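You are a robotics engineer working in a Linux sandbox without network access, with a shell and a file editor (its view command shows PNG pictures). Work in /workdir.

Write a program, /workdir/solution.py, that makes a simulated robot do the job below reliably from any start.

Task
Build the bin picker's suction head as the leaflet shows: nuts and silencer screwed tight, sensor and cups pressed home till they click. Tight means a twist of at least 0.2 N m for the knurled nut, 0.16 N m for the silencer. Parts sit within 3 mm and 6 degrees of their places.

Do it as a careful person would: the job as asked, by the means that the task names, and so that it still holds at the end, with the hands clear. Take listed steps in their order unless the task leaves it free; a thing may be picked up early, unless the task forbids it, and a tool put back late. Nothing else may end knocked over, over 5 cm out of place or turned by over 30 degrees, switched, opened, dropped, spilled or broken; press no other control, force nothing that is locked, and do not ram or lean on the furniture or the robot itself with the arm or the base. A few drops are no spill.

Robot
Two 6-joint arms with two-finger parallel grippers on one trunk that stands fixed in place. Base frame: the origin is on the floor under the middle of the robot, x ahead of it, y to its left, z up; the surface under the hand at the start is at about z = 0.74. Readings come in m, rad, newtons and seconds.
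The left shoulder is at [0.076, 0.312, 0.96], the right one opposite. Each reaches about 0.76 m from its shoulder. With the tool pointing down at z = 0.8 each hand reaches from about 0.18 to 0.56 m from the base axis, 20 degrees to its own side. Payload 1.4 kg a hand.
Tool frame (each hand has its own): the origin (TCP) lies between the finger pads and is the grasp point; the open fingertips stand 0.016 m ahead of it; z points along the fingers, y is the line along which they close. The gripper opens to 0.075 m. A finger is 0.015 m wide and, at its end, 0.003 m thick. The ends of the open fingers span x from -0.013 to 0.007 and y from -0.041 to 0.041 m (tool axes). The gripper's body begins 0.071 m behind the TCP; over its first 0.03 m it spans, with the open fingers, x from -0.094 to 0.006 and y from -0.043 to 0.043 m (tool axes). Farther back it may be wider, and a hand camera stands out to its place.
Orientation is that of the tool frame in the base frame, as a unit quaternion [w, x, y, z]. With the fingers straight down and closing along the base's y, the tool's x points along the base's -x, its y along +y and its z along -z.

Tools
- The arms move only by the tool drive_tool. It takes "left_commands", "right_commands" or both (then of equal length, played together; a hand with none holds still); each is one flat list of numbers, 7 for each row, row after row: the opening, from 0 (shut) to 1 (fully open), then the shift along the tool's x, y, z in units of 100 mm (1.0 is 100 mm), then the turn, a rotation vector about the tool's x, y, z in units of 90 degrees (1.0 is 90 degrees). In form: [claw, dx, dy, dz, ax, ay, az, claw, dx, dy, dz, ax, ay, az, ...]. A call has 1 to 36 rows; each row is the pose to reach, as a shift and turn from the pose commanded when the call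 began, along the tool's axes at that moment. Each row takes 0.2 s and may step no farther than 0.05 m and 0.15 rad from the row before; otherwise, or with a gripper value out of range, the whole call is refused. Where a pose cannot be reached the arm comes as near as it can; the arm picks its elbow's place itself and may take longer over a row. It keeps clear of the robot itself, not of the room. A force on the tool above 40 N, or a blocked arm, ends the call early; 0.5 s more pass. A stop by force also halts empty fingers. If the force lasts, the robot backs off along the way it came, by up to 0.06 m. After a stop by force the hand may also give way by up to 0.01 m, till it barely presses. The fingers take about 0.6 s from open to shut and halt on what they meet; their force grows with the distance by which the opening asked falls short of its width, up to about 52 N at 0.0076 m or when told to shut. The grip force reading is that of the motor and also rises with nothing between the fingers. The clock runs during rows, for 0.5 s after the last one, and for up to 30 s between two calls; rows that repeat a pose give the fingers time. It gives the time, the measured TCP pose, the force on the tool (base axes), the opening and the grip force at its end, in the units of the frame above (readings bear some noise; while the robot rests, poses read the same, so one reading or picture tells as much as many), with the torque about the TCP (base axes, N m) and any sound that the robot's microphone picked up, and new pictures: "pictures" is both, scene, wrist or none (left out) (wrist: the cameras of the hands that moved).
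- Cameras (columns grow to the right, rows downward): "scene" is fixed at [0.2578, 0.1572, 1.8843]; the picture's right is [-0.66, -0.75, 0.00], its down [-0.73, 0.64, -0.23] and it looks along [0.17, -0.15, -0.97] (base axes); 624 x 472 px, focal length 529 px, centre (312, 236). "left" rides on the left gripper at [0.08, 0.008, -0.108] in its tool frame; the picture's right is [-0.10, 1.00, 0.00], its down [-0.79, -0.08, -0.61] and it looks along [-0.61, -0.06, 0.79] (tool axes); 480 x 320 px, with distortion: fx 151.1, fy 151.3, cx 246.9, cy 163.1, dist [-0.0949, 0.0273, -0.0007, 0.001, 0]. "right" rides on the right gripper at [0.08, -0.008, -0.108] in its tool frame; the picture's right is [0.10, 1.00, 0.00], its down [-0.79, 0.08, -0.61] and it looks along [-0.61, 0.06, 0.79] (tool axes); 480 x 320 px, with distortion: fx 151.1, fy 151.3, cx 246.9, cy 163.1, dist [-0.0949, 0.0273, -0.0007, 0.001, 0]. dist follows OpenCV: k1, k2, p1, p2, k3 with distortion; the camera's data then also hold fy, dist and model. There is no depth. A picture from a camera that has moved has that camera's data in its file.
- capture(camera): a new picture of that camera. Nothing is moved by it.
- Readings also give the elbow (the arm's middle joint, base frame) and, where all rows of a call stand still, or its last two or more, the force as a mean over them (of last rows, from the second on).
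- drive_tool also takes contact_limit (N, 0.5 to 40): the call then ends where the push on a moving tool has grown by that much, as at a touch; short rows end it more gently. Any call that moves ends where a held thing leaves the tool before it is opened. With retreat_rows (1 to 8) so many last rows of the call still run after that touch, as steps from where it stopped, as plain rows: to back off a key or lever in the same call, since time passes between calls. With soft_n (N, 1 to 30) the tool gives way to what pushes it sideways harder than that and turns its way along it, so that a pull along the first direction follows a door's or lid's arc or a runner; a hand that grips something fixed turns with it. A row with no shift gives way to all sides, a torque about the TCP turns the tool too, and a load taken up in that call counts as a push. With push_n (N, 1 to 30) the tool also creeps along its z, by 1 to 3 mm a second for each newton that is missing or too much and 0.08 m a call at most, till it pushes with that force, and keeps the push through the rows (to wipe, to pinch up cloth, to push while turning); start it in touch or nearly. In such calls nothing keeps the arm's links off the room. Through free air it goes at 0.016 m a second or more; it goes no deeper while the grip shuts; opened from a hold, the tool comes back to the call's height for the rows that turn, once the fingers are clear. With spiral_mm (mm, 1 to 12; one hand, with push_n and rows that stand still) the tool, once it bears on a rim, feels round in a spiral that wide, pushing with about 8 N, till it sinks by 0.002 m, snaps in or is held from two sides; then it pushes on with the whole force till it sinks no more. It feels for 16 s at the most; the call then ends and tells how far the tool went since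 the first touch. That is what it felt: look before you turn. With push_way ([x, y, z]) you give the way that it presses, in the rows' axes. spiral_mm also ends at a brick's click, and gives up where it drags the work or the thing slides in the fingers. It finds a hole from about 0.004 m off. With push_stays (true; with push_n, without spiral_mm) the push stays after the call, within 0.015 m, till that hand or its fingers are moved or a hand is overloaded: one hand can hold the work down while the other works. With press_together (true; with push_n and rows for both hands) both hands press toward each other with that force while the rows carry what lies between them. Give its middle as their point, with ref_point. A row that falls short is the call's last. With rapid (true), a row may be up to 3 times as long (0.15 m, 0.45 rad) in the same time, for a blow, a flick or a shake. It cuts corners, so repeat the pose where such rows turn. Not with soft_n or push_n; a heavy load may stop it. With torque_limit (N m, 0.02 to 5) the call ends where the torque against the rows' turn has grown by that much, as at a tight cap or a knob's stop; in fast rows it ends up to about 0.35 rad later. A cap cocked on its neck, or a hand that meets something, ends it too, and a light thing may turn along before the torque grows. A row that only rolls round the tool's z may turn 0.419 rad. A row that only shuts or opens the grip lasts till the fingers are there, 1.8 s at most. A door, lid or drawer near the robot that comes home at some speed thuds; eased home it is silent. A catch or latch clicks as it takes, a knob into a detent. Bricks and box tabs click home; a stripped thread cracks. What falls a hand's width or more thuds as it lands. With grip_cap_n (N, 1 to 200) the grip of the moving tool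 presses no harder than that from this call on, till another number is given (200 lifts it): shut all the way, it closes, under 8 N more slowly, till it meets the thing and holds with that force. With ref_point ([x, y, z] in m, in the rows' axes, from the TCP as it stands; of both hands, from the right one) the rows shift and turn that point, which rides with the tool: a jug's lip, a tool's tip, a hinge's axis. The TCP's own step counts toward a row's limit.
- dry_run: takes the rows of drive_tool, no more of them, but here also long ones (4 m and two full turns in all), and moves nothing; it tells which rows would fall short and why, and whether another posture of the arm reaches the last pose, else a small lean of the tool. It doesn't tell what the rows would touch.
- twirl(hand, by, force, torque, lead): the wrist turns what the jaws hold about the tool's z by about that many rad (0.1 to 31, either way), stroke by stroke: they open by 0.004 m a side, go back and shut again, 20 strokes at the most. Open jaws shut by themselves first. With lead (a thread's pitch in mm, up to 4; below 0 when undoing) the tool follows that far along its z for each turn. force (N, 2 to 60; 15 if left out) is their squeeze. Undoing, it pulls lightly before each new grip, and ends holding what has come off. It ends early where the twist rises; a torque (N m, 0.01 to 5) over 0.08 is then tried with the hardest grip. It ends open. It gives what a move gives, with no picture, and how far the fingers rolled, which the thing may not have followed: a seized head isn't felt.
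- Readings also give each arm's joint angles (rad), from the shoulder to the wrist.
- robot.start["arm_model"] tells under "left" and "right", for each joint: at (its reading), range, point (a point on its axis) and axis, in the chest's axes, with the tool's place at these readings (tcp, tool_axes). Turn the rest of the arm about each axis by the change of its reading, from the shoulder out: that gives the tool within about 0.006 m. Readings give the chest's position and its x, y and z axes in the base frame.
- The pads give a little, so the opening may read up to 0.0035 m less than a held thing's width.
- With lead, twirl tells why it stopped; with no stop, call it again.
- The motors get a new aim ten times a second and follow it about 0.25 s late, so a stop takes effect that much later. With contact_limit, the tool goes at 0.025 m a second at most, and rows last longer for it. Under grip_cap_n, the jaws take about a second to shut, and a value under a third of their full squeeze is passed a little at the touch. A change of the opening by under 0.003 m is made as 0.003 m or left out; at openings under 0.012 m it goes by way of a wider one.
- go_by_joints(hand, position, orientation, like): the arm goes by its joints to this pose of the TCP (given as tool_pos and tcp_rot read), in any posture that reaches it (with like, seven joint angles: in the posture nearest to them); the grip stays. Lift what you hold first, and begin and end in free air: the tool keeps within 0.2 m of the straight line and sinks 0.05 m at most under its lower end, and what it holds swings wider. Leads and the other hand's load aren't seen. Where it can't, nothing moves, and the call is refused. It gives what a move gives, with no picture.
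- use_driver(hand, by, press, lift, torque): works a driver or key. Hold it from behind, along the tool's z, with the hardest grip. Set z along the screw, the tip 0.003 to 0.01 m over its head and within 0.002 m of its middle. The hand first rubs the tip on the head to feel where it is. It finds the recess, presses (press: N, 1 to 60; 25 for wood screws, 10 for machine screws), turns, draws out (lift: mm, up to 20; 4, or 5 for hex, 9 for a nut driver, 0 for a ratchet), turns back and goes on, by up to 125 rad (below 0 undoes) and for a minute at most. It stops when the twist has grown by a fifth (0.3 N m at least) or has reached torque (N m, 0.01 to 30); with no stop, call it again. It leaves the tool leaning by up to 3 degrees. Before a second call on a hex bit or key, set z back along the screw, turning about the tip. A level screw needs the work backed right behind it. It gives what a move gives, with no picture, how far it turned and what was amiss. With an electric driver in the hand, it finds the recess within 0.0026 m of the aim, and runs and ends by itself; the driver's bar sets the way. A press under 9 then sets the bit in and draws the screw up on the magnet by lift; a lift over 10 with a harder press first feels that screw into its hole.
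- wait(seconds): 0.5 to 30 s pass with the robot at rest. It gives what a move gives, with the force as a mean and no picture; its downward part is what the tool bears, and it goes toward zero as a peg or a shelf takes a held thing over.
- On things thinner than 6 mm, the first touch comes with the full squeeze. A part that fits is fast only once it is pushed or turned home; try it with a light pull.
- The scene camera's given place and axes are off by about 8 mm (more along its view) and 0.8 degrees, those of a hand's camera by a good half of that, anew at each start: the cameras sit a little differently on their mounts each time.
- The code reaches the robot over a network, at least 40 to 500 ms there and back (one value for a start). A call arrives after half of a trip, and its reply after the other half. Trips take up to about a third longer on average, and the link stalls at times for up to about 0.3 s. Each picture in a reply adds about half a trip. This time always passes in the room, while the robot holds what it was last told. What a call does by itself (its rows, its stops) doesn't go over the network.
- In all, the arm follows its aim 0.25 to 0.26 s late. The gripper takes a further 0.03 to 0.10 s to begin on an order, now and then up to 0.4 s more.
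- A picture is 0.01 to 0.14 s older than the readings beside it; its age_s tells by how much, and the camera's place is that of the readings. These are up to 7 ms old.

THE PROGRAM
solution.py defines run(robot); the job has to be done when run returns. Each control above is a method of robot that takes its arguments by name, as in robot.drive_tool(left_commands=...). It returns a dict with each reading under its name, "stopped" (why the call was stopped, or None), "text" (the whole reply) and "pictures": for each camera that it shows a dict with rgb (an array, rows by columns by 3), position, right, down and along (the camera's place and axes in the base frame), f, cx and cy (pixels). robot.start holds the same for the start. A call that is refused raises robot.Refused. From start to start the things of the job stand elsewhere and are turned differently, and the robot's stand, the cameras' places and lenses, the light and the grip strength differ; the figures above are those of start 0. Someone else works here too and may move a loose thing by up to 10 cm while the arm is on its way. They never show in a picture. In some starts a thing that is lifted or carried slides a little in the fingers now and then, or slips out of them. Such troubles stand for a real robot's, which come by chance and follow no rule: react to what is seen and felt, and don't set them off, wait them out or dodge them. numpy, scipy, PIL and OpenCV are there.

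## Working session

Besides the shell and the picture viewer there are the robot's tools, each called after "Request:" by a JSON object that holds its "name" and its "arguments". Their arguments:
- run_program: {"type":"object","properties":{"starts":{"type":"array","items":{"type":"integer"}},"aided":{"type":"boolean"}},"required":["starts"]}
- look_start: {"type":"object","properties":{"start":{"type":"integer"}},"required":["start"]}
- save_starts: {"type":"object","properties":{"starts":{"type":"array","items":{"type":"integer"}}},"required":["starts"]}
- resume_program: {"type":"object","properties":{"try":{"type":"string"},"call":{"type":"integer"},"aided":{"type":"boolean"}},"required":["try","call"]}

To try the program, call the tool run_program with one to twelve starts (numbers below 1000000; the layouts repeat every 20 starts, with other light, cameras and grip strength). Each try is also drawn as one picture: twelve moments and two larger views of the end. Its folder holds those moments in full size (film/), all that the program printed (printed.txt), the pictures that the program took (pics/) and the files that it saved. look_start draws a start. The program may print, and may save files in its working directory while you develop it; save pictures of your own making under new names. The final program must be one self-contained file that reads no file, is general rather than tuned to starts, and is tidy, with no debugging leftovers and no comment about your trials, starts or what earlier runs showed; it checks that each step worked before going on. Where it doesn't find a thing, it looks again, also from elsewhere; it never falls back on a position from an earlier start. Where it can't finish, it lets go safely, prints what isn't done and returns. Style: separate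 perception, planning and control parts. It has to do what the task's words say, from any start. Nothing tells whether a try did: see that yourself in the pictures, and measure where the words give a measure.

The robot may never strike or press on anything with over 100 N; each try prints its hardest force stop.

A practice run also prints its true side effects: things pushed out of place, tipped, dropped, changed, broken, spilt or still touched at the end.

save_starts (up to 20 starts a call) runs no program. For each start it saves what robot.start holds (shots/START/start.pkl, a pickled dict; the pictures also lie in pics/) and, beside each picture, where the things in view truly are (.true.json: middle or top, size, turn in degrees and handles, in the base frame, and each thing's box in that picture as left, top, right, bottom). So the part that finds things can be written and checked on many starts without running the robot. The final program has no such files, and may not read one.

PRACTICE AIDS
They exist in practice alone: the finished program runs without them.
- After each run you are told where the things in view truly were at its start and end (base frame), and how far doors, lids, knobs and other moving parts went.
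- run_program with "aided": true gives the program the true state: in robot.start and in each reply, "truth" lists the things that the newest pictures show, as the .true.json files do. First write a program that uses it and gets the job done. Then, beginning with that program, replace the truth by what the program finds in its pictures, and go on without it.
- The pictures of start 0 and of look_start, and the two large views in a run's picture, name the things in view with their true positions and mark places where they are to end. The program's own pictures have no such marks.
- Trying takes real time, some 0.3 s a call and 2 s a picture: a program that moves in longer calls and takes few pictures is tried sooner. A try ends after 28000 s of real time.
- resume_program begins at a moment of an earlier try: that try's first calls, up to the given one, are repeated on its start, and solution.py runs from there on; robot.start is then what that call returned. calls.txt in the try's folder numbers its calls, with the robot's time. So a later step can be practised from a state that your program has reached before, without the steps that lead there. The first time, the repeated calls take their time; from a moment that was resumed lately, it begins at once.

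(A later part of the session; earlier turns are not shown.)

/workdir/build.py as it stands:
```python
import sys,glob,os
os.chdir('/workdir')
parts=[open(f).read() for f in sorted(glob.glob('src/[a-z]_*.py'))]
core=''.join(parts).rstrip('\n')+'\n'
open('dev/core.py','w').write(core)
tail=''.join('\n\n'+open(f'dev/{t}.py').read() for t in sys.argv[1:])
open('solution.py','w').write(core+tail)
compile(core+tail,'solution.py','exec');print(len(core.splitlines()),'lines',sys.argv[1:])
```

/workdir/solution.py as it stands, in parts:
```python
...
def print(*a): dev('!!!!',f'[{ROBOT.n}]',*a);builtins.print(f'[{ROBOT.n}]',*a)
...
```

```bash
cd /workdir && cat src/a_geometry.py src/c_tracking.py
```

```text
"""Builds the bin picker's suction head with two arms, guided by their wrist cameras.

Lengths are in millimetres, angles in radians unless named otherwise, poses are 4 x 4 matrices
in the robot's base frame.
"""
import cv2
import numpy as np
from scipy.spatial import ConvexHull
from scipy.spatial.transform import Rotation

DEG = np.pi / 180
UP = np.array([0.0, 0.0, 1.0])
TABLE = 740.0


class Trouble(Exception):
    """A step did not work."""


class Stopped(Trouble):
    """An arm did not get to the end of its move."""


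class Lost(Trouble):
    """A thing is no longer at the place where it was believed to be."""

    def __init__(self, message, place):
        super().__init__(message)
        self.place = place


# ======================================================================================
# Geometry
# ======================================================================================

def rot(vector):
    return cv2.Rodrigues(np.asarray(vector, float))[0]


def rotvec(matrix):
    return Rotation.from_matrix(matrix).as_rotvec()


def pose(place=(0, 0, 0), axes=np.eye(3)):
    T = np.eye(4)
    T[:3, :3], T[:3, 3] = axes, place
    return T


def inverse(T):
    return pose(-T[:3, :3].T @ T[:3, 3], T[:3, :3].T)


def carry(T, points):
    return np.asarray(points, float) @ T[:3, :3].T + T[:3, 3]


def shifted(T, shift):
    return pose(T[:3, 3] + shift, T[:3, :3])


def twisted(T, twist, pivot=None):
    """T turned by twist[3:] about the pivot (its own origin by default), then shifted by twist[:3]."""
    pivot = T[:3, 3] if pivot is None else pivot
    R = rot(twist[3:])
    return pose(pivot + R @ (T[:3, 3] - pivot) + twist[:3], R @ T[:3, :3])


def turned(T, angle, pivot):
    """T turned about the vertical through the pivot."""
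    return twisted(T, np.r_[0, 0, 0, 0, 0, angle], pivot)


def difference(A, B):
    """The twist that takes B to A."""
    return np.r_[A[:3, 3] - B[:3, 3], rotvec(A[:3, :3] @ B[:3, :3].T)]


def norm(vector):
    return float(np.linalg.norm(vector))


def wrap(angle):
    return (angle + np.pi) % (2 * np.pi) - np.pi


def yaw_of(T):
    return np.arctan2(-T[0, 1], T[1, 1])


def tilt_of(T):
    return np.arccos(np.clip(T[2, 2], -1, 1))


def tool_axes(heading, lean):
    """Fingers down, leaning forward along the heading, with the jaws closing level."""
    return rot(UP * heading) @ rot([0, -lean, 0]) @ np.diag([-1.0, 1.0, -1.0])


def between(A, B, step, turn):
    """Poses along the straight way from A (left out) to B."""
    twist = difference(B, A)
    n = int(max(1, np.ceil(norm(twist[:3]) / step), np.ceil(norm(twist[3:]) / turn)))
    return [twisted(A, twist * k / n) for k in range(1, n + 1)]


# ======================================================================================
# Perception: fitting the models' edges to the pictures
# ======================================================================================

def picture_pose(picture):
    axes = np.array([picture['right'], picture['down'], picture['along']]).T
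    return pose(np.array(picture['position']) * 1000, Rotation.from_matrix(axes).as_matrix())


class View:
    """A picture and the pose of its camera; doubt is how far that may be off, as a twist about the pivot."""

    def __init__(self, picture, T, doubt=(0,) * 6, pivot=None, gain=1.0, riders=()):
        self.picture = picture
        self.image = picture['rgb'].astype(np.float32) * np.float32(gain)
        self.T, self.expected, self.doubt = T, T, np.array(doubt, float)
        self.pivot = T[:3, 3] if pivot is None else pivot
        self.riders = list(riders)      # solids that move with the camera: (shapes, pose in its frame)
        self.reading = None             # what the arm read as the picture was taken

    @property
    def eye(self):
        return self.T[:3, 3]

    def project(self, points, T=None):
        """Pixels of the points, and which of them lie in the picture."""
        T, lens = self.T if T is None else T, self.picture
        local = (points - T[:3, 3]) @ T[:3, :3]
        x, y = local[:, :2].T / np.maximum(local[:, 2], 0.1)
        r = np.minimum(x * x + y * y, 9)
        k1, k2, p1, p2, k3 = lens.get('dist', np.zeros(5))
        radial = 1 + r * (k1 + r * (k2 + r * k3))
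        u = (x * radial + 2 * p1 * x * y + p2 * (r + 2 * x * x)) * lens['f'] + lens['cx']
        v = (y * radial + p1 * (r + 2 * y * y) + 2 * p2 * x * y) * lens.get('fy', lens['f']) + lens['cy']
        rows, columns = self.image.shape[:2]
        return np.c_[u, v], (local[:, 2] > 15) & (r < 4.5) & (u > 3) & (u < columns - 4) & (v > 3) & (v < rows - 4)

    def colours(self, pixels):
        pixels = np.atleast_3d(pixels.T).T.astype(np.float32) if pixels.ndim == 2 else pixels.astype(np.float32)
        return cv2.remap(self.image, pixels[..., 0], pixels[..., 1], cv2.INTER_CUBIC, borderMode=cv2.BORDER_REPLICATE)

    def hits(self, points, things, riders=True):
        """For each solid of the things, and of what rides with the camera, what part of the way to each point is clear of it."""
        found = [np.full(len(points), np.inf)]
        for shapes, T in [(t.shapes, t.T) for t in things] + [(s, self.T @ T) for s, T in self.riders if riders]:
            eye, sight = carry(inverse(T), self.eye), (points - self.eye) @ T[:3, :3]
            for planes in (shape.planes for shape in shapes if shape.planes is not None):
                rate = sight @ planes[:, :3].T
                reach = -(planes[:, :3] @ eye + planes[:, 3] + 0.3) / np.where(np.abs(rate) < 1e-9, 1e-9, rate)
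                enter, leave = np.where(rate < 0, reach, 0).max(1), np.where(rate >= 0, reach, 9).min(1)
                found.append(np.where(enter < leave, enter, np.inf))
        return np.array(found)

    def hidden(self, points, things):
        """Which points lie behind the things or behind what rides with the camera."""
        return self.hits(points, things).min(0) < 1 - 1 / np.linalg.norm(points - self.eye, axis=1)


class Edges:
    """The edge points of some things that a view should show."""

    def __init__(self, view, things, others=()):
        rows = [np.zeros((0, 13))]
        for k, thing in enumerate(things):
            R, eye = thing.T[:3, :3], carry(inverse(thing.T), view.eye)
            for points, tangent, outward, tint, shows in (e for shape in thing.shapes for e in shape.edges(eye)):
                rows.append(np.c_[carry(thing.T, points), tangent @ R.T, outward @ R.T,
                                  np.tile(np.r_[TINTS[tint], k], (len(points), 1))][shows])
        rows = np.vstack(rows)
        rows = rows[view.project(rows[:, :3])[1]]
        rows = rows[~view.hidden(rows[:, :3], [*things, *others])]
        self.view, self.points, self.tint, self.owner = view, rows[:, :3], rows[:, 9:12], rows[:, 12].astype(int)
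        self.pixels = view.project(self.points)[0]
        along = view.project(self.points + 0.1 * rows[:, 3:6])[0] - self.pixels
        out = view.project(self.points + 0.1 * rows[:, 6:9])[0] - self.pixels
        normal = along[:, ::-1] * [1, -1] / (np.linalg.norm(along, axis=1, keepdims=True) + 1e-12)
        self.normal = normal * np.where((normal * out).sum(1) < 0, -1, 1)[:, None]

    def seek(self, reach):
        """How far along each normal the edge lies in the picture (pixels), and how sharp it is there."""
        if not len(self.points):
            return np.zeros(0), np.zeros(0)
        step = 0.25
        s = np.arange(-reach - 1, reach + 1.01, step)
        line = self.pixels[:, None] + s[None, :, None] * self.normal[:, None]
        across = (self.normal[:, ::-1] * [1, -1])[:, None]
        colours = sum(self.view.colours(line + k * across) for k in (-0.6, 0, 0.6)) / 3
        light = np.minimum(0.35 + colours.mean((1, 2)) / 130, 1)
        profile = (colours * self.tint[:, None]).sum(2) / light[:, None]
        fall, s = (profile[:, :-6] - profile[:, 6:]) / (6 * step), s[3:-3]
        peak = (fall[:, 1:-1] >= fall[:, :-2]) & (fall[:, 1:-1] > fall[:, 2:])
        merit = np.where(peak, fall[:, 1:-1], 0) * np.exp(-0.5 * (s[1:-1] / reach) ** 2)
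        i, j = np.arange(len(fall)), merit.argmax(1) + 1
        a, b, c = fall[i, j - 1], fall[i, j], fall[i, j + 1]
        return s[j] + step * np.clip(0.5 * (a - c) / np.minimum(a - 2 * b + c, -1e-6), -1, 1), b * (merit.max(1) > 0)

    def gradient(self):
        """Pixels along each normal per millimetre that the point moves."""
        return np.stack([((self.view.project(self.points + 0.1 * axis)[0] - self.pixels) * self.normal).sum(1) / 0.1
                         for axis in np.eye(3)], axis=1)

    def contrast(self, pixels, blur=1.0):
        """Mean evidence (0 to 1) for the edges lying at each of several sets of pixels."""
        step = self.view.colours(pixels - blur * self.normal) - self.view.colours(pixels + blur * self.normal)
        return np.clip((step * self.tint).sum(2) / 40, -0.3, 1).mean(1)


def fit(views, things, doubts, reaches=(5, 3, 2, 1.5), others=(), hinge=(0, 0, 0), steady=False):
    """Moves the cameras, and the things that have a doubt, till the edges match the pictures.

    Things turn about the hinge in their own frame. Returns, for each thing, how many of its edge points were matched and how many should show.
    """
    movers = list(views) + [thing for thing in things if thing in doubts]
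    doubt = np.concatenate([view.doubt * (not steady) for view in views] + [doubts[thing] for thing in movers[len(views):]])
    starts = [view.expected for view in views] + [thing.T for thing in movers[len(views):]]
    anchors = [carry(inverse(view.expected), view.pivot) for view in views] + [hinge] * (len(movers) - len(views))
    free = doubt > 0
    for reach in reaches:
        pivots = [carry(mover.T, anchor) for mover, anchor in zip(movers, anchors)]
        slopes, offsets, sharpness, owners = [], [], [], []
        for v, view in enumerate(views):
            edges = Edges(view, things, others)
            pull, slope = edges.gradient(), np.zeros((len(edges.points), len(doubt)))
            for m, mover in enumerate(movers):
                if m == v or m >= len(views):
                    sign = -1.0 if m == v else (edges.owner == things.index(mover))[:, None]
                    slope[:, 6 * m:6 * m + 6] = sign * np.c_[pull, np.cross(edges.points - pivots[m], pull)]
            for store, value in zip((slopes, offsets, sharpness, owners), (slope, *edges.seek(reach), edges.owner)):
                store.append(value)
        slope, offset, sharp, owner = (np.concatenate(x) for x in (slopes, offsets, sharpness, owners))
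        slope = slope[:, free] * doubt[free]
        gone = np.concatenate([np.r_[pivot - carry(start, anchor), difference(mover.T, start)[3:]]
                               for mover, start, anchor, pivot in zip(movers, starts, anchors, pivots)])[free] / doubt[free]
        change, noise = np.zeros(free.sum()), max(0.6, reach / 3)
        for _ in range(8):
            weight = np.clip((sharp - 4) / 14, 0, 1) / noise ** 2 / (1 + ((slope @ change - offset) / (0.6 * noise)) ** 2)
            change = np.linalg.solve((slope.T * weight) @ slope + np.eye(len(change)), (slope.T * weight) @ offset - gone)
        twists = np.zeros(len(doubt))
        twists[free] = change * doubt[free]
        for mover, twist, pivot in zip(movers, twists.reshape(-1, 6), pivots):
            mover.T = twisted(mover.T, twist, pivot)
    matched = (sharp > 5) & (np.abs(slope @ change - offset) < 0.8)
    return {thing: (int(matched[owner == k].sum()), int((owner == k).sum())) for k, thing in enumerate(things)}


def share(support, least=10):
    matched, shown = support
    return matched / max(shown, least)


def swing_camera(view, things, span):
    """Turns the camera, by up to span, to where the things' edges match best."""
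    for span, n in ((span, 6), (span / 5, 2)):
        edges = Edges(view, things)
        if not len(edges.points):
            return
        steps = np.linspace(-span, span, 2 * n + 1)
        options = [view.T @ pose(axes=rot([a, b, c])) for a in steps for b in steps for c in steps[::2]]
        pixels = np.array([view.project(edges.points, T)[0] for T in options])
        view.T = options[int(np.argmax(edges.contrast(pixels, 1 + 15 * span)))]


def agreement(support):
    """The share of edge points that matched, but for one thing that may have been moved; none if a fixture is amiss."""
    total = np.sum(list(support.values()), axis=0)
    if any(thing.kind in FIXTURES and counts[1] > max(total[1] / 5, 40) and share(counts) < 0.45 for thing, counts in support.items()):
        return 0.0
    moved = [counts for thing, counts in support.items() if thing.kind not in FIXTURES and share(counts) < 0.3]
    return max(share(total - counts, 60) for counts in [(0, 0), *moved])


def align(view, things, doubts, spans):
    """Fits the view's pose, and the things that have a doubt, from swings of several spans till the edges match.

    Returns how well they agree, each thing's counts and each thing's pose as fitted.
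    """
    before, tries = {thing: thing.T for thing in things}, []
    for span in spans:
        view.T = view.expected
        if span:
            swing_camera(view, things, span)
        support = fit([view], things, doubts, (8, 5, 3, 2, 1.5) if span else (5, 3, 2, 1.5))
        tries.append((agreement(support), support, {thing: thing.T for thing in things}, view.T))
        for thing in things:
            thing.T = before[thing]
        if tries[-1][0] > 0.7:
            break
    quality, support, found, view.T = max(tries, key=lambda result: result[0])
    return quality, support, found


def fit_mount(pictures, mount, width, gain):
    """The camera's pose on the gripper, from where it shows the fingers."""
    fingers = Thing('fingers', pose(), shapes=finger_outline(width))
    views = [View(picture, mount, gain=gain) for picture in pictures]
    fit(views, [fingers], {fingers: (8, 8, 8, 0, 0, 0)}, (10, 8, 5, 3, 2, 1.5))
    return inverse(fingers.T) @ mount


# ======================================================================================
# Perception: finding things by their colours
# ======================================================================================

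PALETTE = dict(table=(140, 100, 64), blue=(25, 70, 130), red=(210, 70, 45), white=(200, 190, 175), dark=(45, 43, 40),
               green=(45, 140, 55), yellow=(215, 160, 25))
# A kind's colour, and the width, length and mean height of the patch that it shows in that colour.
PATCHES = {'manifold': ('blue', 54, 363, 62), 'gasket': ('red', 56, 240, 3), 'plate': ('white', 60, 240, 9),
           'rack': ('dark', 54, 255, 5), 'tray': ('dark', 52, 230, 4),
           'large cup': ('green', 36, 36, 28), 'small cup': ('yellow', 28, 28, 28),
           'nut': ('white', 28, 28, 13), 'silencer': ('dark', 36, 36, 20),
           'sensor': ('yellow', 18, 18, 42), 'nozzle': ('yellow', 14, 14, 35), 'filter': ('dark', 20, 20, 20)}
FALLEN_PATCHES = {'large cup': ('green', 34, 34, 18), 'small cup': ('yellow', 28, 28, 14), 'nut': ('white', 18, 18, 20),
                  'silencer': ('dark', 34, 34, 16), 'sensor': ('yellow', 14, 14, 10), 'nozzle': ('yellow', 14, 14, 12),
                  'filter': ('white', 18, 18, 12)}


def hue(colours):
    log = np.log(np.maximum(colours, 0) + 14.0)
    return log - 0.6 * log.mean(-1, keepdims=True)


def painted_cup(radius, colour):
    return [(0, 11, 8.8, 8.8, colour), (11, 15, 9, radius - 0.5, colour), (15, 33, radius - 2, radius - 2, colour),
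            (31, 34, radius - 2, radius, colour), (-0.2, 1, 4, 4, 'black')]


# The round things as coloured cones (from, to, the two radii, colour), and those colours as they show in the hand's shade.
PAINTED = {'nut': [(4, 15.6, 14, 14, 'steel'), (0, 16, 9.3, 9.3, 'brass'), (-0.2, 16.2, 4.4, 4.4, 'black')],
           'filter': [(0, 26, 8.8, 8.8, 'black'), (3.6, 22.3, 9.1, 9.1, 'paper')],
           'nozzle': [(0, 40, 6.7, 6.7, 'brass'), (-0.2, 40.2, 3, 3, 'black')],
           'sensor': [(0, 37, 8.9, 8.9, 'steel'), (37, 44.3, 9.2, 9.2, 'yellow'), (44, 44.6, 5.6, 5.6, 'maroon')],
           'silencer': [(0, 35.5, 16, 16, 'black'), (35, 36, 11.2, 11.2, 'bronze')],
           'large cup': painted_cup(18, 'green'), 'small cup': painted_cup(13.6, 'yellow')}
PAINTS = dict(table=(115, 75, 42), steel=(115, 100, 88), brass=(130, 80, 12), black=(18, 14, 12), paper=(170, 160, 140),
              yellow=(170, 120, 10), green=(15, 90, 25), maroon=(80, 20, 15), bronze=(105, 60, 22))


def likeness(view, thing, others):
    """How well the colours on and round a round thing correlate with those that the view should show there."""
    sight = (thing.middle - view.eye) / norm(thing.middle - view.eye)
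    across = np.cross(sight, UP) / norm(np.cross(sight, UP))
    disc = np.mgrid[-1:1:41j, -1:1:41j].reshape(2, -1).T
    disc = disc[np.hypot(*disc.T) <= 1] * (np.hypot(thing.radius, thing.height / 2) + 4)
    points, cones = thing.middle + disc @ [across, np.cross(sight, across)], PAINTED[thing.kind]
    hits = view.hits(points, [Thing(thing.kind, thing.T, shapes=[Round(0, *cone[:4]) for cone in cones])], riders=False)
    pixels, known = view.project(points)
    known &= view.hits(points, others).min(0) >= hits.min(0)
    nearest = hits.argmin(0)
    if known.sum() < 50 or np.count_nonzero(nearest[known]) < 0.3 * np.count_nonzero(nearest):
        return 0.0
    wanted = hue(np.array([PAINTS['table']] + [PAINTS[cone[4]] for cone in cones]))[nearest[known]]
    seen = hue(view.colours(pixels[known] + np.mgrid[-1:1:5j, -1:1:5j].reshape(2, -1, 1).transpose(1, 2, 0)))
    wanted, seen = wanted - wanted.mean(0), seen - seen.mean(1, keepdims=True)
    return float(((seen * wanted).sum((1, 2)) / np.sqrt((seen ** 2).sum((1, 2)) * (wanted ** 2).sum() + 1e-9)).max())


def table_gain(views):
    """The gain on red, green and blue that gives the table its usual colour in these views."""
    points = np.array([(x, y, TABLE) for x in range(300, 650, 10) for y in range(-450, 450, 10)], float)
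    colours = []
    for view in views:
        pixels, inside = view.project(points)
        colours.append(view.colours(pixels)[0][inside & ~view.hidden(points, [])])
    gain = np.array(PALETTE['table']) / np.maximum(np.median(np.vstack(colours), axis=0), 10)
    return np.clip(gain / gain[1], 0.75, 1.3) * np.clip(gain[1], 0.5, 2)


class Chart:
    """The colours in a view, laid out on the table's plane; what the things hide is left blank."""
    STEP = 3.0

    def __init__(self, view, things=()):
        x, y = np.meshgrid(np.arange(200, 800, self.STEP), np.arange(-660, 660, self.STEP))
        self.eye, self.points = view.eye, np.dstack([x, y, np.full_like(x, TABLE)])
        pixels, inside = view.project(self.points.reshape(-1, 3))
        self.known = (inside & ~view.hidden(self.points.reshape(-1, 3), [])).reshape(x.shape)
        seen = hue(view.colours(pixels.reshape(*x.shape, 2)))
        self.labels = np.argmin([((seen - hue(np.array(colour))) ** 2).sum(2) for colour in PALETTE.values()], axis=0)
        self.labels[view.hidden(self.points.reshape(-1, 3), things).reshape(x.shape)] = -1

    def guesses(self, kind, floor, count, fallen=False):
        """Scores and poses of the patches that look most like such a thing standing at that height, or fallen."""
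        colour, width, length, height = (FALLEN_PATCHES if fallen else PATCHES)[kind]
        scale = (self.eye[2] - TABLE) / (self.eye[2] - floor - height)
        evidence = (((self.labels == list(PALETTE).index(colour)) - 0.5) * self.known).astype(np.float32)
        reach = int((length / 2 + 20) * scale / self.STEP)
        x, y = np.mgrid[-reach:reach + 1, -reach:reach + 1][::-1] * self.STEP / scale
        yaws, scores = np.arange(-90, 90, 4) * DEG if length > width else [0.0], []
        for yaw in yaws:
            across, along = np.abs(x * np.cos(yaw) + y * np.sin(yaw)), np.abs(y * np.cos(yaw) - x * np.sin(yaw))
            outside = np.maximum(across - width / 2, along - length / 2) if length > width else np.hypot(x, y) - width / 2
            core = (np.hypot(x, y) < 7.5) & (kind == 'nut' and not fallen)
            inner, band = (outside < 0) & ~core, (outside > 2) & (outside < 12)
            kernel = inner / inner.sum() - (band + 3 * core) / (band + 3 * core).sum()
            scores.append(cv2.filter2D(evidence, -1, kernel.astype(np.float32)))
        score, turn, found = np.max(scores, axis=0), np.argmax(scores, axis=0), []
        while len(found) < count and score.max() > 0.12:
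            peak = np.unravel_index(score.argmax(), score.shape)
            place = self.eye + (self.points[peak] - self.eye) / scale
            if np.hypot(place[0], abs(place[1]) - 250) < 720:
                found.append((score[peak], pose(np.r_[place[:2], floor], rot(UP * yaws[turn[peak]]))))
            score[np.linalg.norm(self.points - self.points[peak], axis=2) < 0.4 * (width + length) * scale] = 0
        return found
```

```bash
cd /workdir && cat src/d_bench.py; sed -n 288,298p src/g_job.py
```

```text
# ======================================================================================
# Perception: what is known of the bench
# ======================================================================================

# How many of each kind there are and how high over the table they are kept, in the order in which they are sought.
KIT = {'manifold': (1, 0), 'gasket': (1, 14), 'plate': (1, 14), 'large cup': (2, 6), 'small cup': (2, 6),
       'rack': (1, 0), 'tray': (1, 0), 'sensor': (1, 4), 'nozzle': (1, 4), 'filter': (4, 4),
       'silencer': (1, 0), 'nut': (2, 0)}
RACKED = ('sensor', 'nozzle', 'filter')
CUPS = ('large cup', 'small cup')
PERFORATED = ('gasket', 'plate')
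REVERSIBLE = ('filter',)    # the kinds whose ends are alike


class Bench:
    def __init__(self):
        self.things, self.last_view = [], None
        self.dropped = {}       # the kinds of which one may have fallen over, and about where
        self.misses = []        # the things that were not to be had when the hand came for them

    def all(self, kind):
        return [thing for thing in self.things if thing.kind == kind]

    def one(self, kind):
        return self.all(kind)[0]

    def others(self, thing):
        return [other for other in self.things if other is not thing]

    def around(self, hand, radius=280):
        """The things near the hand, but for its load; those that are fitted go with the manifold."""
        return [thing for thing in self.others(hand.load)
                if span_to(self.one('manifold') if thing.fitted else thing, hand.true[:3, 3]) < radius]

    def missing(self):
        return [kind for kind, (count, _) in KIT.items() if len(self.all(kind)) < count]

    def mapped(self):
        return all(self.all(kind) for kind in FIXTURES)

    def fixture_near(self, place):
        return min((thing for thing in self.things if thing.kind in FIXTURES), key=lambda thing: span_to(thing, place))

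    # ---- finding ---------------------------------------------------------------------

    def survey(self, views):
        """Maps the bench afresh from views whose poses are only roughly known. Returns those that could be placed."""
        self.things = []
        if not self.find_manifold(views):
            return []
        for slack, kinds in ((0.08, ()), (0.2, PERFORATED), (0.3, KIT)):
            qualities = [align(view, self.things, {}, (0.1, 0.2, 0))[0] for view in views]
            placed = [view for view, quality in zip(views, qualities) if quality > max(max(qualities) - slack, 0.4)]
            self.find_port(placed)
            self.refine(placed)
            self.seek(placed, kinds)
        self.refine(placed)
        self.seek(placed)
        return placed

    def find_manifold(self, views):
        guesses = [(score, view, T) for view in views for score, T in Chart(view).guesses('manifold', TABLE, 1) if score > 0.4]
        if not guesses:
            return False
        best = yaw_of(max(guesses, key=lambda guess: guess[0])[2])
        place = np.median([T[:3, 3] for _, _, T in guesses], axis=0)
        yaw = best + np.median([wrap(2 * (yaw_of(T) - best)) / 2 for _, _, T in guesses])
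        ways = [Thing('manifold', pose(place, rot(UP * (yaw + turn)))) for turn in (0, np.pi)]
        qualities = [np.mean([align(view, [thing], {}, (0.1, 0.2))[0] for _, view, _ in guesses]) for thing in ways]
        if max(qualities) > 0.4:
            self.things.append(ways[int(np.argmax(qualities))])
        return bool(self.things)

    def find_port(self, views):
        """Turns the manifold end for end if the views show more brass, and less blue, at its other end."""
        def brass(y):
            points = carry(manifold.T, np.r_[circle(8)[0] * 5, circle(16)[0] * 9.5] + (0, y, DECK + 3))
            found = [np.zeros((1, 3))]
            for view in views:
                pixels, inside = view.project(points)
                found.append(hue(view.colours(pixels)[0][inside & ~view.hidden(points, [])]))
            return np.mean(np.vstack(found) @ (1, 0, -1))

        manifold = self.one('manifold')
        if brass(SOCKET) > brass(PORT):
            manifold.T = turned(manifold.T, np.pi, manifold.place)

    def refine(self, views):
        """Fits all cameras and things to all the views at once."""
        if views:
            fit(views, self.things, {thing: (20, 20, 0, 0, 0, 0.1 * thing.long) for thing in self.things}, (3, 2, 1.5, 1.5))

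    def seek(self, views, kinds=KIT):
        """Adds the missing things that the views show."""
        kinds = [kind for kind in self.missing() if kind in kinds]
        bulky = [thing for thing in self.things if thing.kind in ('manifold', *PERFORATED)]
        charts = [Chart(view, bulky) for view in views if kinds]
        for kind in kinds:
            for guesses in self.guesses(kind, charts):
                for thing in self.confirm(kind, guesses, views):
                    if kind in self.missing() and self.has_room(thing):
                        self.things.append(thing)
                        if kind in PERFORATED:
                            self.lies_farther_along(thing, views)
                if kind not in self.missing():
                    break
            if views and kind in self.missing() and kind in self.dropped and kind in FALLEN:
                self.seek_fallen(kind, views[-1])
        for cup in (thing for thing in self.things if thing.kind in CUPS and not (thing.fitted or thing.fallen)):
            if any(span_to(tray, cup.place) > 30 for tray in self.all('tray')):
                cup.T = shifted(cup.T, UP * (TABLE - cup.place[2]))

    def guesses(self, kind, charts):
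        """Lists of scores and poses: first for where such a thing is kept, then for the bare table."""
        count, floor = KIT[kind]
        racks = self.all('rack') if kind in RACKED else []
        yield [(0.65, rack.T @ pose((0, y, floor))) for rack in racks for y in RACK_SLOTS]
        for floor in [0] if kind in RACKED else [floor, 0] if kind in PERFORATED else [floor]:
            found = [(score - sum(np.clip((span_to(rack, T[:3, 3]) - 110) / 1000, 0, 0.25) for rack in racks), T)
                     for chart in charts for score, T in chart.guesses(kind, TABLE + floor, 2 + 3 * count)]
            yield sorted(found, key=lambda guess: -guess[0])

    def is_phantom(self, thing):
        """Whether the hand has twice come in vain for such a thing at that place."""
        return sum(other.kind == thing.kind and norm(thing.middle - other.middle) < 10 for other in self.misses) > 1

    def has_room(self, thing):
        half = HALF_LENGTHS.get(thing.kind, 0)
        inside = [(0, y, z) for y in np.arange(-half, half + 1, 8) for z in (10 if thing.kind in RACKED else 2, thing.height - 1)]
        return gaps(carry(thing.T, inside), near(self.things, thing.place, half + 40)).min() > 0.5

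    def confirm(self, kind, guesses, views):
        """The things whose colours and edges the views show at or near the guessed poses, the clearest first."""
        found, tried = [], []
        for score, T in guesses:
            thing, slotted = Thing(kind, T), kind in RACKED and T[2, 3] > TABLE + 2
            doubt, reaches = (((15, 15, 0, 0, 0, 0.05), (8, 5, 3, 2, 1.5)) if thing.long else
                              ((1, 1, 0, 0, 0, 0), (2, 1.5)) if slotted else ((6, 6, 0, 0, 0, 0), (4, 2.5, 1.5)))
            if self.has_room(thing) and all(norm(thing.place - place) > 5 + 10 * thing.long for place in tried):
                tried.append(thing.place)
                support = fit(views, [thing], {thing: doubt}, reaches, near(self.things, thing.place, 200), steady=True)
                tried.append(thing.place)
                shown = share(support[thing], 150 if thing.long else 35)
                if shown > (0.42 if slotted else 0.5) and (thing.long or shown + score > 1.05) and not self.is_phantom(thing):
                    found.append((shown + score * (0.2 if thing.long else 1), thing))
        return [thing for _, thing in sorted(found, key=lambda pair: -pair[0])]

    def lies_farther_along(self, thing, views):
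        """Whether the views show a part with a row of holes better one hole farther along, to where it is then moved."""
        found, others = [], near(self.others(thing), thing.place, 200)
        for shift in (0, POCKETS[1] - POCKETS[0], POCKETS[0] - POCKETS[1]):
            other = Thing(thing.kind, thing.T @ pose((0, shift, 0)))
            support = fit(views, [other], {other: (4, 4, 0, 0, 0, 0.02)}, (3, 2, 1.5), others, steady=True)
            found.append((share(support[other], 150) - 0.05 * bool(shift), shift, other.T))
        _, shift, T = max(found, key=lambda option: option[0])
        thing.T = T if shift else thing.T
        return bool(shift)

    # ---- things that have fallen over ------------------------------------------------

    def suspect_fall(self, place):
        """Widens the search: what is still missing may have fallen over near the place."""
        self.misses = []
        for kind in self.missing() if place is not None else ():
            self.dropped.setdefault(kind, place)

    def clearance(self, thing):
        """How high a round thing is over the table and the flat fixtures."""
        points = carry(thing.T, np.outer(np.linspace(0, thing.height, 9), UP))
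        floor = np.zeros(len(points))
        for fixture in (other for other in self.things if other.kind in FIXTURES):
            local = carry(inverse(fixture.T), points)[:, :2]
            for block in (shape for shape in fixture.shapes if isinstance(shape, Block) and shape.top < 15):
                floor = np.maximum(floor, block.top * ((local > block.low[:2]) & (local < block.high[:2])).all(1))
        return (points[:, 2] - TABLE - floor).min() - thing.radius * np.sin(tilt_of(thing.T))

    def bring_down(self, thing, way=-UP):
        """Moves the thing along the way till it rests on what is under it."""
        for _ in range(2):
            thing.T = shifted(thing.T, way * self.clearance(thing) / -way[2])
        return thing

    def ways_to_lie(self, kind, point, level, eye, first_yaw=0.0):
        """Such a thing in each attitude in which it can rest, with that level of its axis on the line of sight to the point."""
        def lying(yaw, tilt):
            axes = rot(UP * yaw) @ rot([0, tilt * DEG, 0])
            return self.bring_down(Thing(kind, pose(point - level * axes[:, 2], axes), tilt > 0), point - eye)

        found = [lying(0, 0)] + [lying(0, 180)] * (kind not in REVERSIBLE)
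        for yaw in first_yaw + np.arange(0, 360, 30) * DEG:
            options = [lying(yaw, tilt) for tilt in (64, 77, 90, 103, 116)]
            found += [thing for thing in options if thing.middle[2] < min(other.middle[2] for other in options) + 1]
        return found

    def let_settle(self, thing):
        """Gives a thing that has been let go the nearest attitude in which it can rest."""
        options = self.ways_to_lie(thing.kind, thing.middle, thing.height / 2, thing.middle + UP, np.arctan2(*thing.axis[1::-1]))
        thing.become(max(options, key=lambda other: other.axis @ thing.axis))

    def can_lie(self, thing, others):
        """Whether the other things leave it room, and it is not one that turned out to be a phantom."""
        core = min(thing.radius, thing.height / 2)
        points = carry(thing.T, np.outer(np.linspace(core, thing.height - core, 3), UP))
        return gaps(points, near(others, thing.middle, 70)).min() > 0.65 * core and not self.is_phantom(thing)

    def fit_attitude(self, options, view, others):
        """How well the view shows, by edges and colours, the one of the things that suits it best, and that thing."""
        found = []
        for thing in options:
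            doubt = (6, 6, 0.8, *np.array([0.04, 0.04, 0.3]) * thing.fallen)
            for reaches in ((6, 4), (2.5, 1.5)):
                support = fit([view], [thing], {thing: doubt}, reaches, others, (0, 0, thing.height / 2), steady=True)
                self.bring_down(thing, thing.middle - view.eye)
            found.append(((share(support[thing], 35) + likeness(view, thing, others)) / 2 * self.can_lie(thing, others), thing))
        return max(found, key=lambda pair: pair[0])

    def seek_fallen(self, kind, view):
        """Adds the best match that the view holds for such a thing, the more readily the nearer to where it was dropped."""
        colour, _, _, height = FALLEN_PATCHES[kind]
        chart, found = Chart(view, [thing for thing in self.things if PATCHES[thing.kind][0] == colour]), []
        for score, T in chart.guesses(kind, TABLE, 8, fallen=True):
            point = T[:3, 3] + UP * height
            merit = score - min(norm((point - self.dropped[kind])[:2]) / 700, 0.3)
            if merit > 0.15:
                level = 41 if kind == 'sensor' else Thing(kind, T).height / 2
                shown, thing = self.fit_attitude(self.ways_to_lie(kind, point, level, view.eye), view, near(self.things, point, 200))
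                if shown > (0.42 if kind == 'sensor' else 0.5) and shown + merit > 0.9:
                    found.append((3 * shown + merit, thing))
        self.things += [thing for _, thing in sorted(found, key=lambda pair: -pair[0])[:1]]

    def rests_otherwise(self, hand, thing, shown):
        """Whether the hand's newest picture shows a dropped thing better in another attitude, which it is then given."""
        view = self.last_view
        if thing.fitted or thing.kind not in self.dropped or thing.kind not in FALLEN or view.picture is not hand.picture:
            return False
        others = near(self.others(thing), thing.place, 200)
        better, other = self.fit_attitude(self.ways_to_lie(thing.kind, thing.middle, thing.height / 2, view.eye), view, others)
        agree = abs(other.axis @ thing.axis) if thing.kind in REVERSIBLE else other.axis @ thing.axis
        if agree > 0.96 or better < max((shown + likeness(view, thing, others)) / 2 + 0.02, 0.36):
            return False
        thing.become(other)
        return True

    # ---- tracking --------------------------------------------------------------------

    def look(self, hand, loose=None):
        """Finds from its newest picture where the hand is, measured from the nearest fixture.

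        The things in loose (with their doubts) are located afresh. Returns how well each thing showed,
        or nothing if the picture is not recognised.
        """
        loose = loose or {}
        anchor = self.fixture_near(next((thing.place for thing in loose), hand.true[:3, 3]))
        things = [thing for thing in self.things if thing is anchor or thing in loose or thing in self.around(hand)]
        doubts = {thing: (2, 2, 0, 0, 0, 0.01 * thing.long) for thing in things
                  if thing is not anchor and not (thing.fitted and anchor.kind == 'manifold')} | loose
        view = hand.view((4, 4, 4, 0.02, 0.02, 0.02))
        quality, support, found = align(view, things, doubts, (0, 0.05, 0.12))
        if quality < 0.56:
            return {}
        hand.seen_at(view)
        self.last_view = view
        for thing in loose:
            if share(support[thing]) > 0.4:
                thing.T = found[thing]
        return {thing: share(counts) for thing, counts in support.items()}

    def hides(self, hand, thing):
        """Whether other things keep the hand's camera from seeing this one."""
        return len(Edges(hand.view((0,) * 6), [thing], self.others(thing)).points) < 10

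    def inspect_load(self, hand, doubt, slide=0.0, reaches=(3, 2, 1.5)):
        """Finds from its newest picture how the load lies in the fingers. Returns how well it showed, and that.

        The doubt is along the hand's heading, along its jaws and upward, about a pose that has slid down by so much.
        """
        frame = inverse(pose(hand.true[:3, 3], rot(UP * yaw_of(hand.true))))
        load, *others = (Thing(thing.kind, frame @ thing.T, thing.fallen) for thing in [hand.load, *self.around(hand)])
        load.T = shifted(load.T, -UP * slide)
        view = View(hand.picture, frame @ hand.true @ hand.mount, gain=hand.gain,
                    riders=[(gripper_solids(hand.width), inverse(hand.mount))])
        support = fit([view], [load], {load: doubt}, reaches, others, carry(inverse(hand.grip), PINCH))
        return share(support[load]), inverse(frame @ hand.true) @ load.T


        sunk = -self.bench.clearance(Thing(thing.kind, pinching(spot, heading, lean) @ hand.grip, True))
        place = spot + UP * max(sunk, LOWEST_PINCH)
        sweep = [Leg(pinching(place + UP * 38, heading, part)) for part in np.linspace(LEAN_FORWARD, lean, 7)]
        self.go(hand, sweep[0].goal)
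        self.bench.look(hand)
        hand.travel([*sweep[1:], Leg(pinching(place + UP * 10, heading, lean), step=6, rest=1)])
        hand.follow([Leg(pinching(place, heading, lean), -2 * UP, step=2.5, rest=1)])
        self.release(hand, 14)
        self.bench.let_settle(thing)
        hand.travel([*sweep[::-1], Leg(rest=1)], picture=True)
        self.bench.rests_otherwise(hand, thing, self.sight(hand, thing, 4))
```

```bash
cd /workdir && awk 'length>126 {print FILENAME":"FNR": "length": "$0}' src/*.py; python3 build.py >/dev/null; python3 - <<'E'
import ast,re
s=open('/workdir/solution.py').read();t=ast.parse(s)
names=set()
for n in ast.walk(t):
    if isinstance(n,(ast.FunctionDef,ast.ClassDef)): names.add(n.name)
    if isinstance(n,ast.Name) and isinstance(n.ctx,ast.Store): names.add(n.id)
    if isinstance(n,ast.Attribute) and isinstance(n.ctx,ast.Store): names.add(n.attr)
    if isinstance(n,ast.arg): names.add(n.arg)
print([n for n in sorted(names) if len(re.findall(r'\b'+n+r'\b',s))<2])
# unused locals
for f in ast.walk(t):
    if isinstance(f,ast.FunctionDef):
        st={n.id for n in ast.walk(f) if isinstance(n,ast.Name) and isinstance(n.ctx,ast.Store)}|{a.arg for a in f.args.args}
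        ld={n.id for n in ast.walk(f) if isinstance(n,ast.Name) and isinstance(n.ctx,ast.Load)}
        u=st-ld-{'_','self'}
        if u: print(f.name,u)
E
```

```text
src/b_models.py:171: 129:                Ring(0, -0.5, 2.8, 'dark', face=-1, n=10), *[Ring(0, 8.6 + 0.9 * way, 6.5, 'dark', wall=way) for way in (-1, 1)]],
src/b_models.py:174: 128:     'nut': [Round(0, 4, 15.3, 13.7, tint='grey', foot=True), Ring(0, 16.2, 8.9, 'brass', n=16), Ring(0, 16.1, 4.2, 'dark', n=8),
src/c_tracking.py:43: 129:         """For each solid of the things, and of what rides with the camera, what part of the way to each point is clear of it."""
src/c_tracking.py:111: 143:     Things turn about the hinge in their own frame. Returns, for each thing, how many of its edge points were matched and how many should show.
src/c_tracking.py:166: 135:     if any(thing.kind in FIXTURES and counts[1] > max(total[1] / 5, 40) and share(counts) < 0.45 for thing, counts in support.items()):
src/d_bench.py:62: 127:         guesses = [(score, view, T) for view in views for score, T in Chart(view).guesses('manifold', TABLE, 1) if score > 0.4]
src/d_bench.py:129: 130:         inside = [(0, y, z) for y in np.arange(-half, half + 1, 8) for z in (10 if thing.kind in RACKED else 2, thing.height - 1)]
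src/d_bench.py:184: 128:         """Such a thing in each attitude in which it can rest, with that level of its axis on the line of sight to the point."""
src/d_bench.py:197: 129:         options = self.ways_to_lie(thing.kind, thing.middle, thing.height / 2, thing.middle + UP, np.arctan2(*thing.axis[1::-1]))
src/d_bench.py:214: 128:             found.append(((share(support[thing], 35) + likeness(view, thing, others)) / 2 * self.can_lie(thing, others), thing))
src/d_bench.py:226: 133:                 shown, thing = self.fit_attitude(self.ways_to_lie(kind, point, level, view.eye), view, near(self.things, point, 200))
src/d_bench.py:237: 127:         better, other = self.fit_attitude(self.ways_to_lie(thing.kind, thing.middle, thing.height / 2, view.eye), view, others)
src/e_planning.py:244: 136:                 [(np.arctan2(y, x) + (turn + skew) * DEG, turn % 180 > 0, skew) for turn in (0, 90, 180, 270) for skew in (0, -15, 15)])
src/e_planning.py:248: 135:             cost = plan_tipping(T[:3, :3].T @ rot(UP * skew * DEG) @ thing.axis)[0] + 3 * endwise + abs(skew) / 6 - 2 * np.cos(heading)
src/e_planning.py:254: 127:     """A clear spot near the place, and a heading at which the hand can lean both ways over it with its wrist off the manifold.
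src/e_planning.py:260: 131:         cramped = sum(max(125 - span_to(thing, carry(T, arm.WRIST_IN_TOOL)), 0) for thing in obstacles if thing.kind == 'manifold')
src/e_planning.py:269: 134:             options.append((cost(arm, heading, LEAN_FORWARD) + cost(arm, heading, lean) + again + crowding + norm(spot - place) / 200,
src/e_planning.py:275: 131:     """T, or the nearest pose that the arm reaches toward the shoulder or away from the trunk, if need be in an easier attitude."""
src/e_planning.py:305: 128:             gaps(carry(shifted(T, UP * (height - T[2, 3])), points), near(obstacles, T[:3, 3], 220)).min() < room for T in way):
src/g_job.py:89: 129:         start = within_reach(hand.arm, stand_off(hand.true, 16 if hand.true[2, 3] < TABLE + 150 else 0, points, obstacles), 0.03)
src/g_job.py:167: 139:         shown = self.bench.look(hand, {thing: (doubt, doubt, 0.8, 0, 0, doubt * (0.006 * thing.long + 0.06 * thing.fallen))}).get(thing, 0)
src/g_job.py:207: 128:         cost, grasp = plan_tipping_grasp(hand.arm, thing, place, (part.width + 13, thing.height + 13), self.bench.others(thing))
src/g_job.py:271: 134:         self.settle(hand, lambda: self.holding_at(hand, shifted(foot, UP * 6), heading), lambda: self.look_with_load(hand), (3, 3), 2)
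src/g_job.py:500: 134:             way = self.fetch(thing, shifted(mouth, -UP * (part.depth + 1)) if part.finish == 'drop' else seat, part.finish == 'screw')
['run']
edges {'eye'}
edges {'eye'}
```

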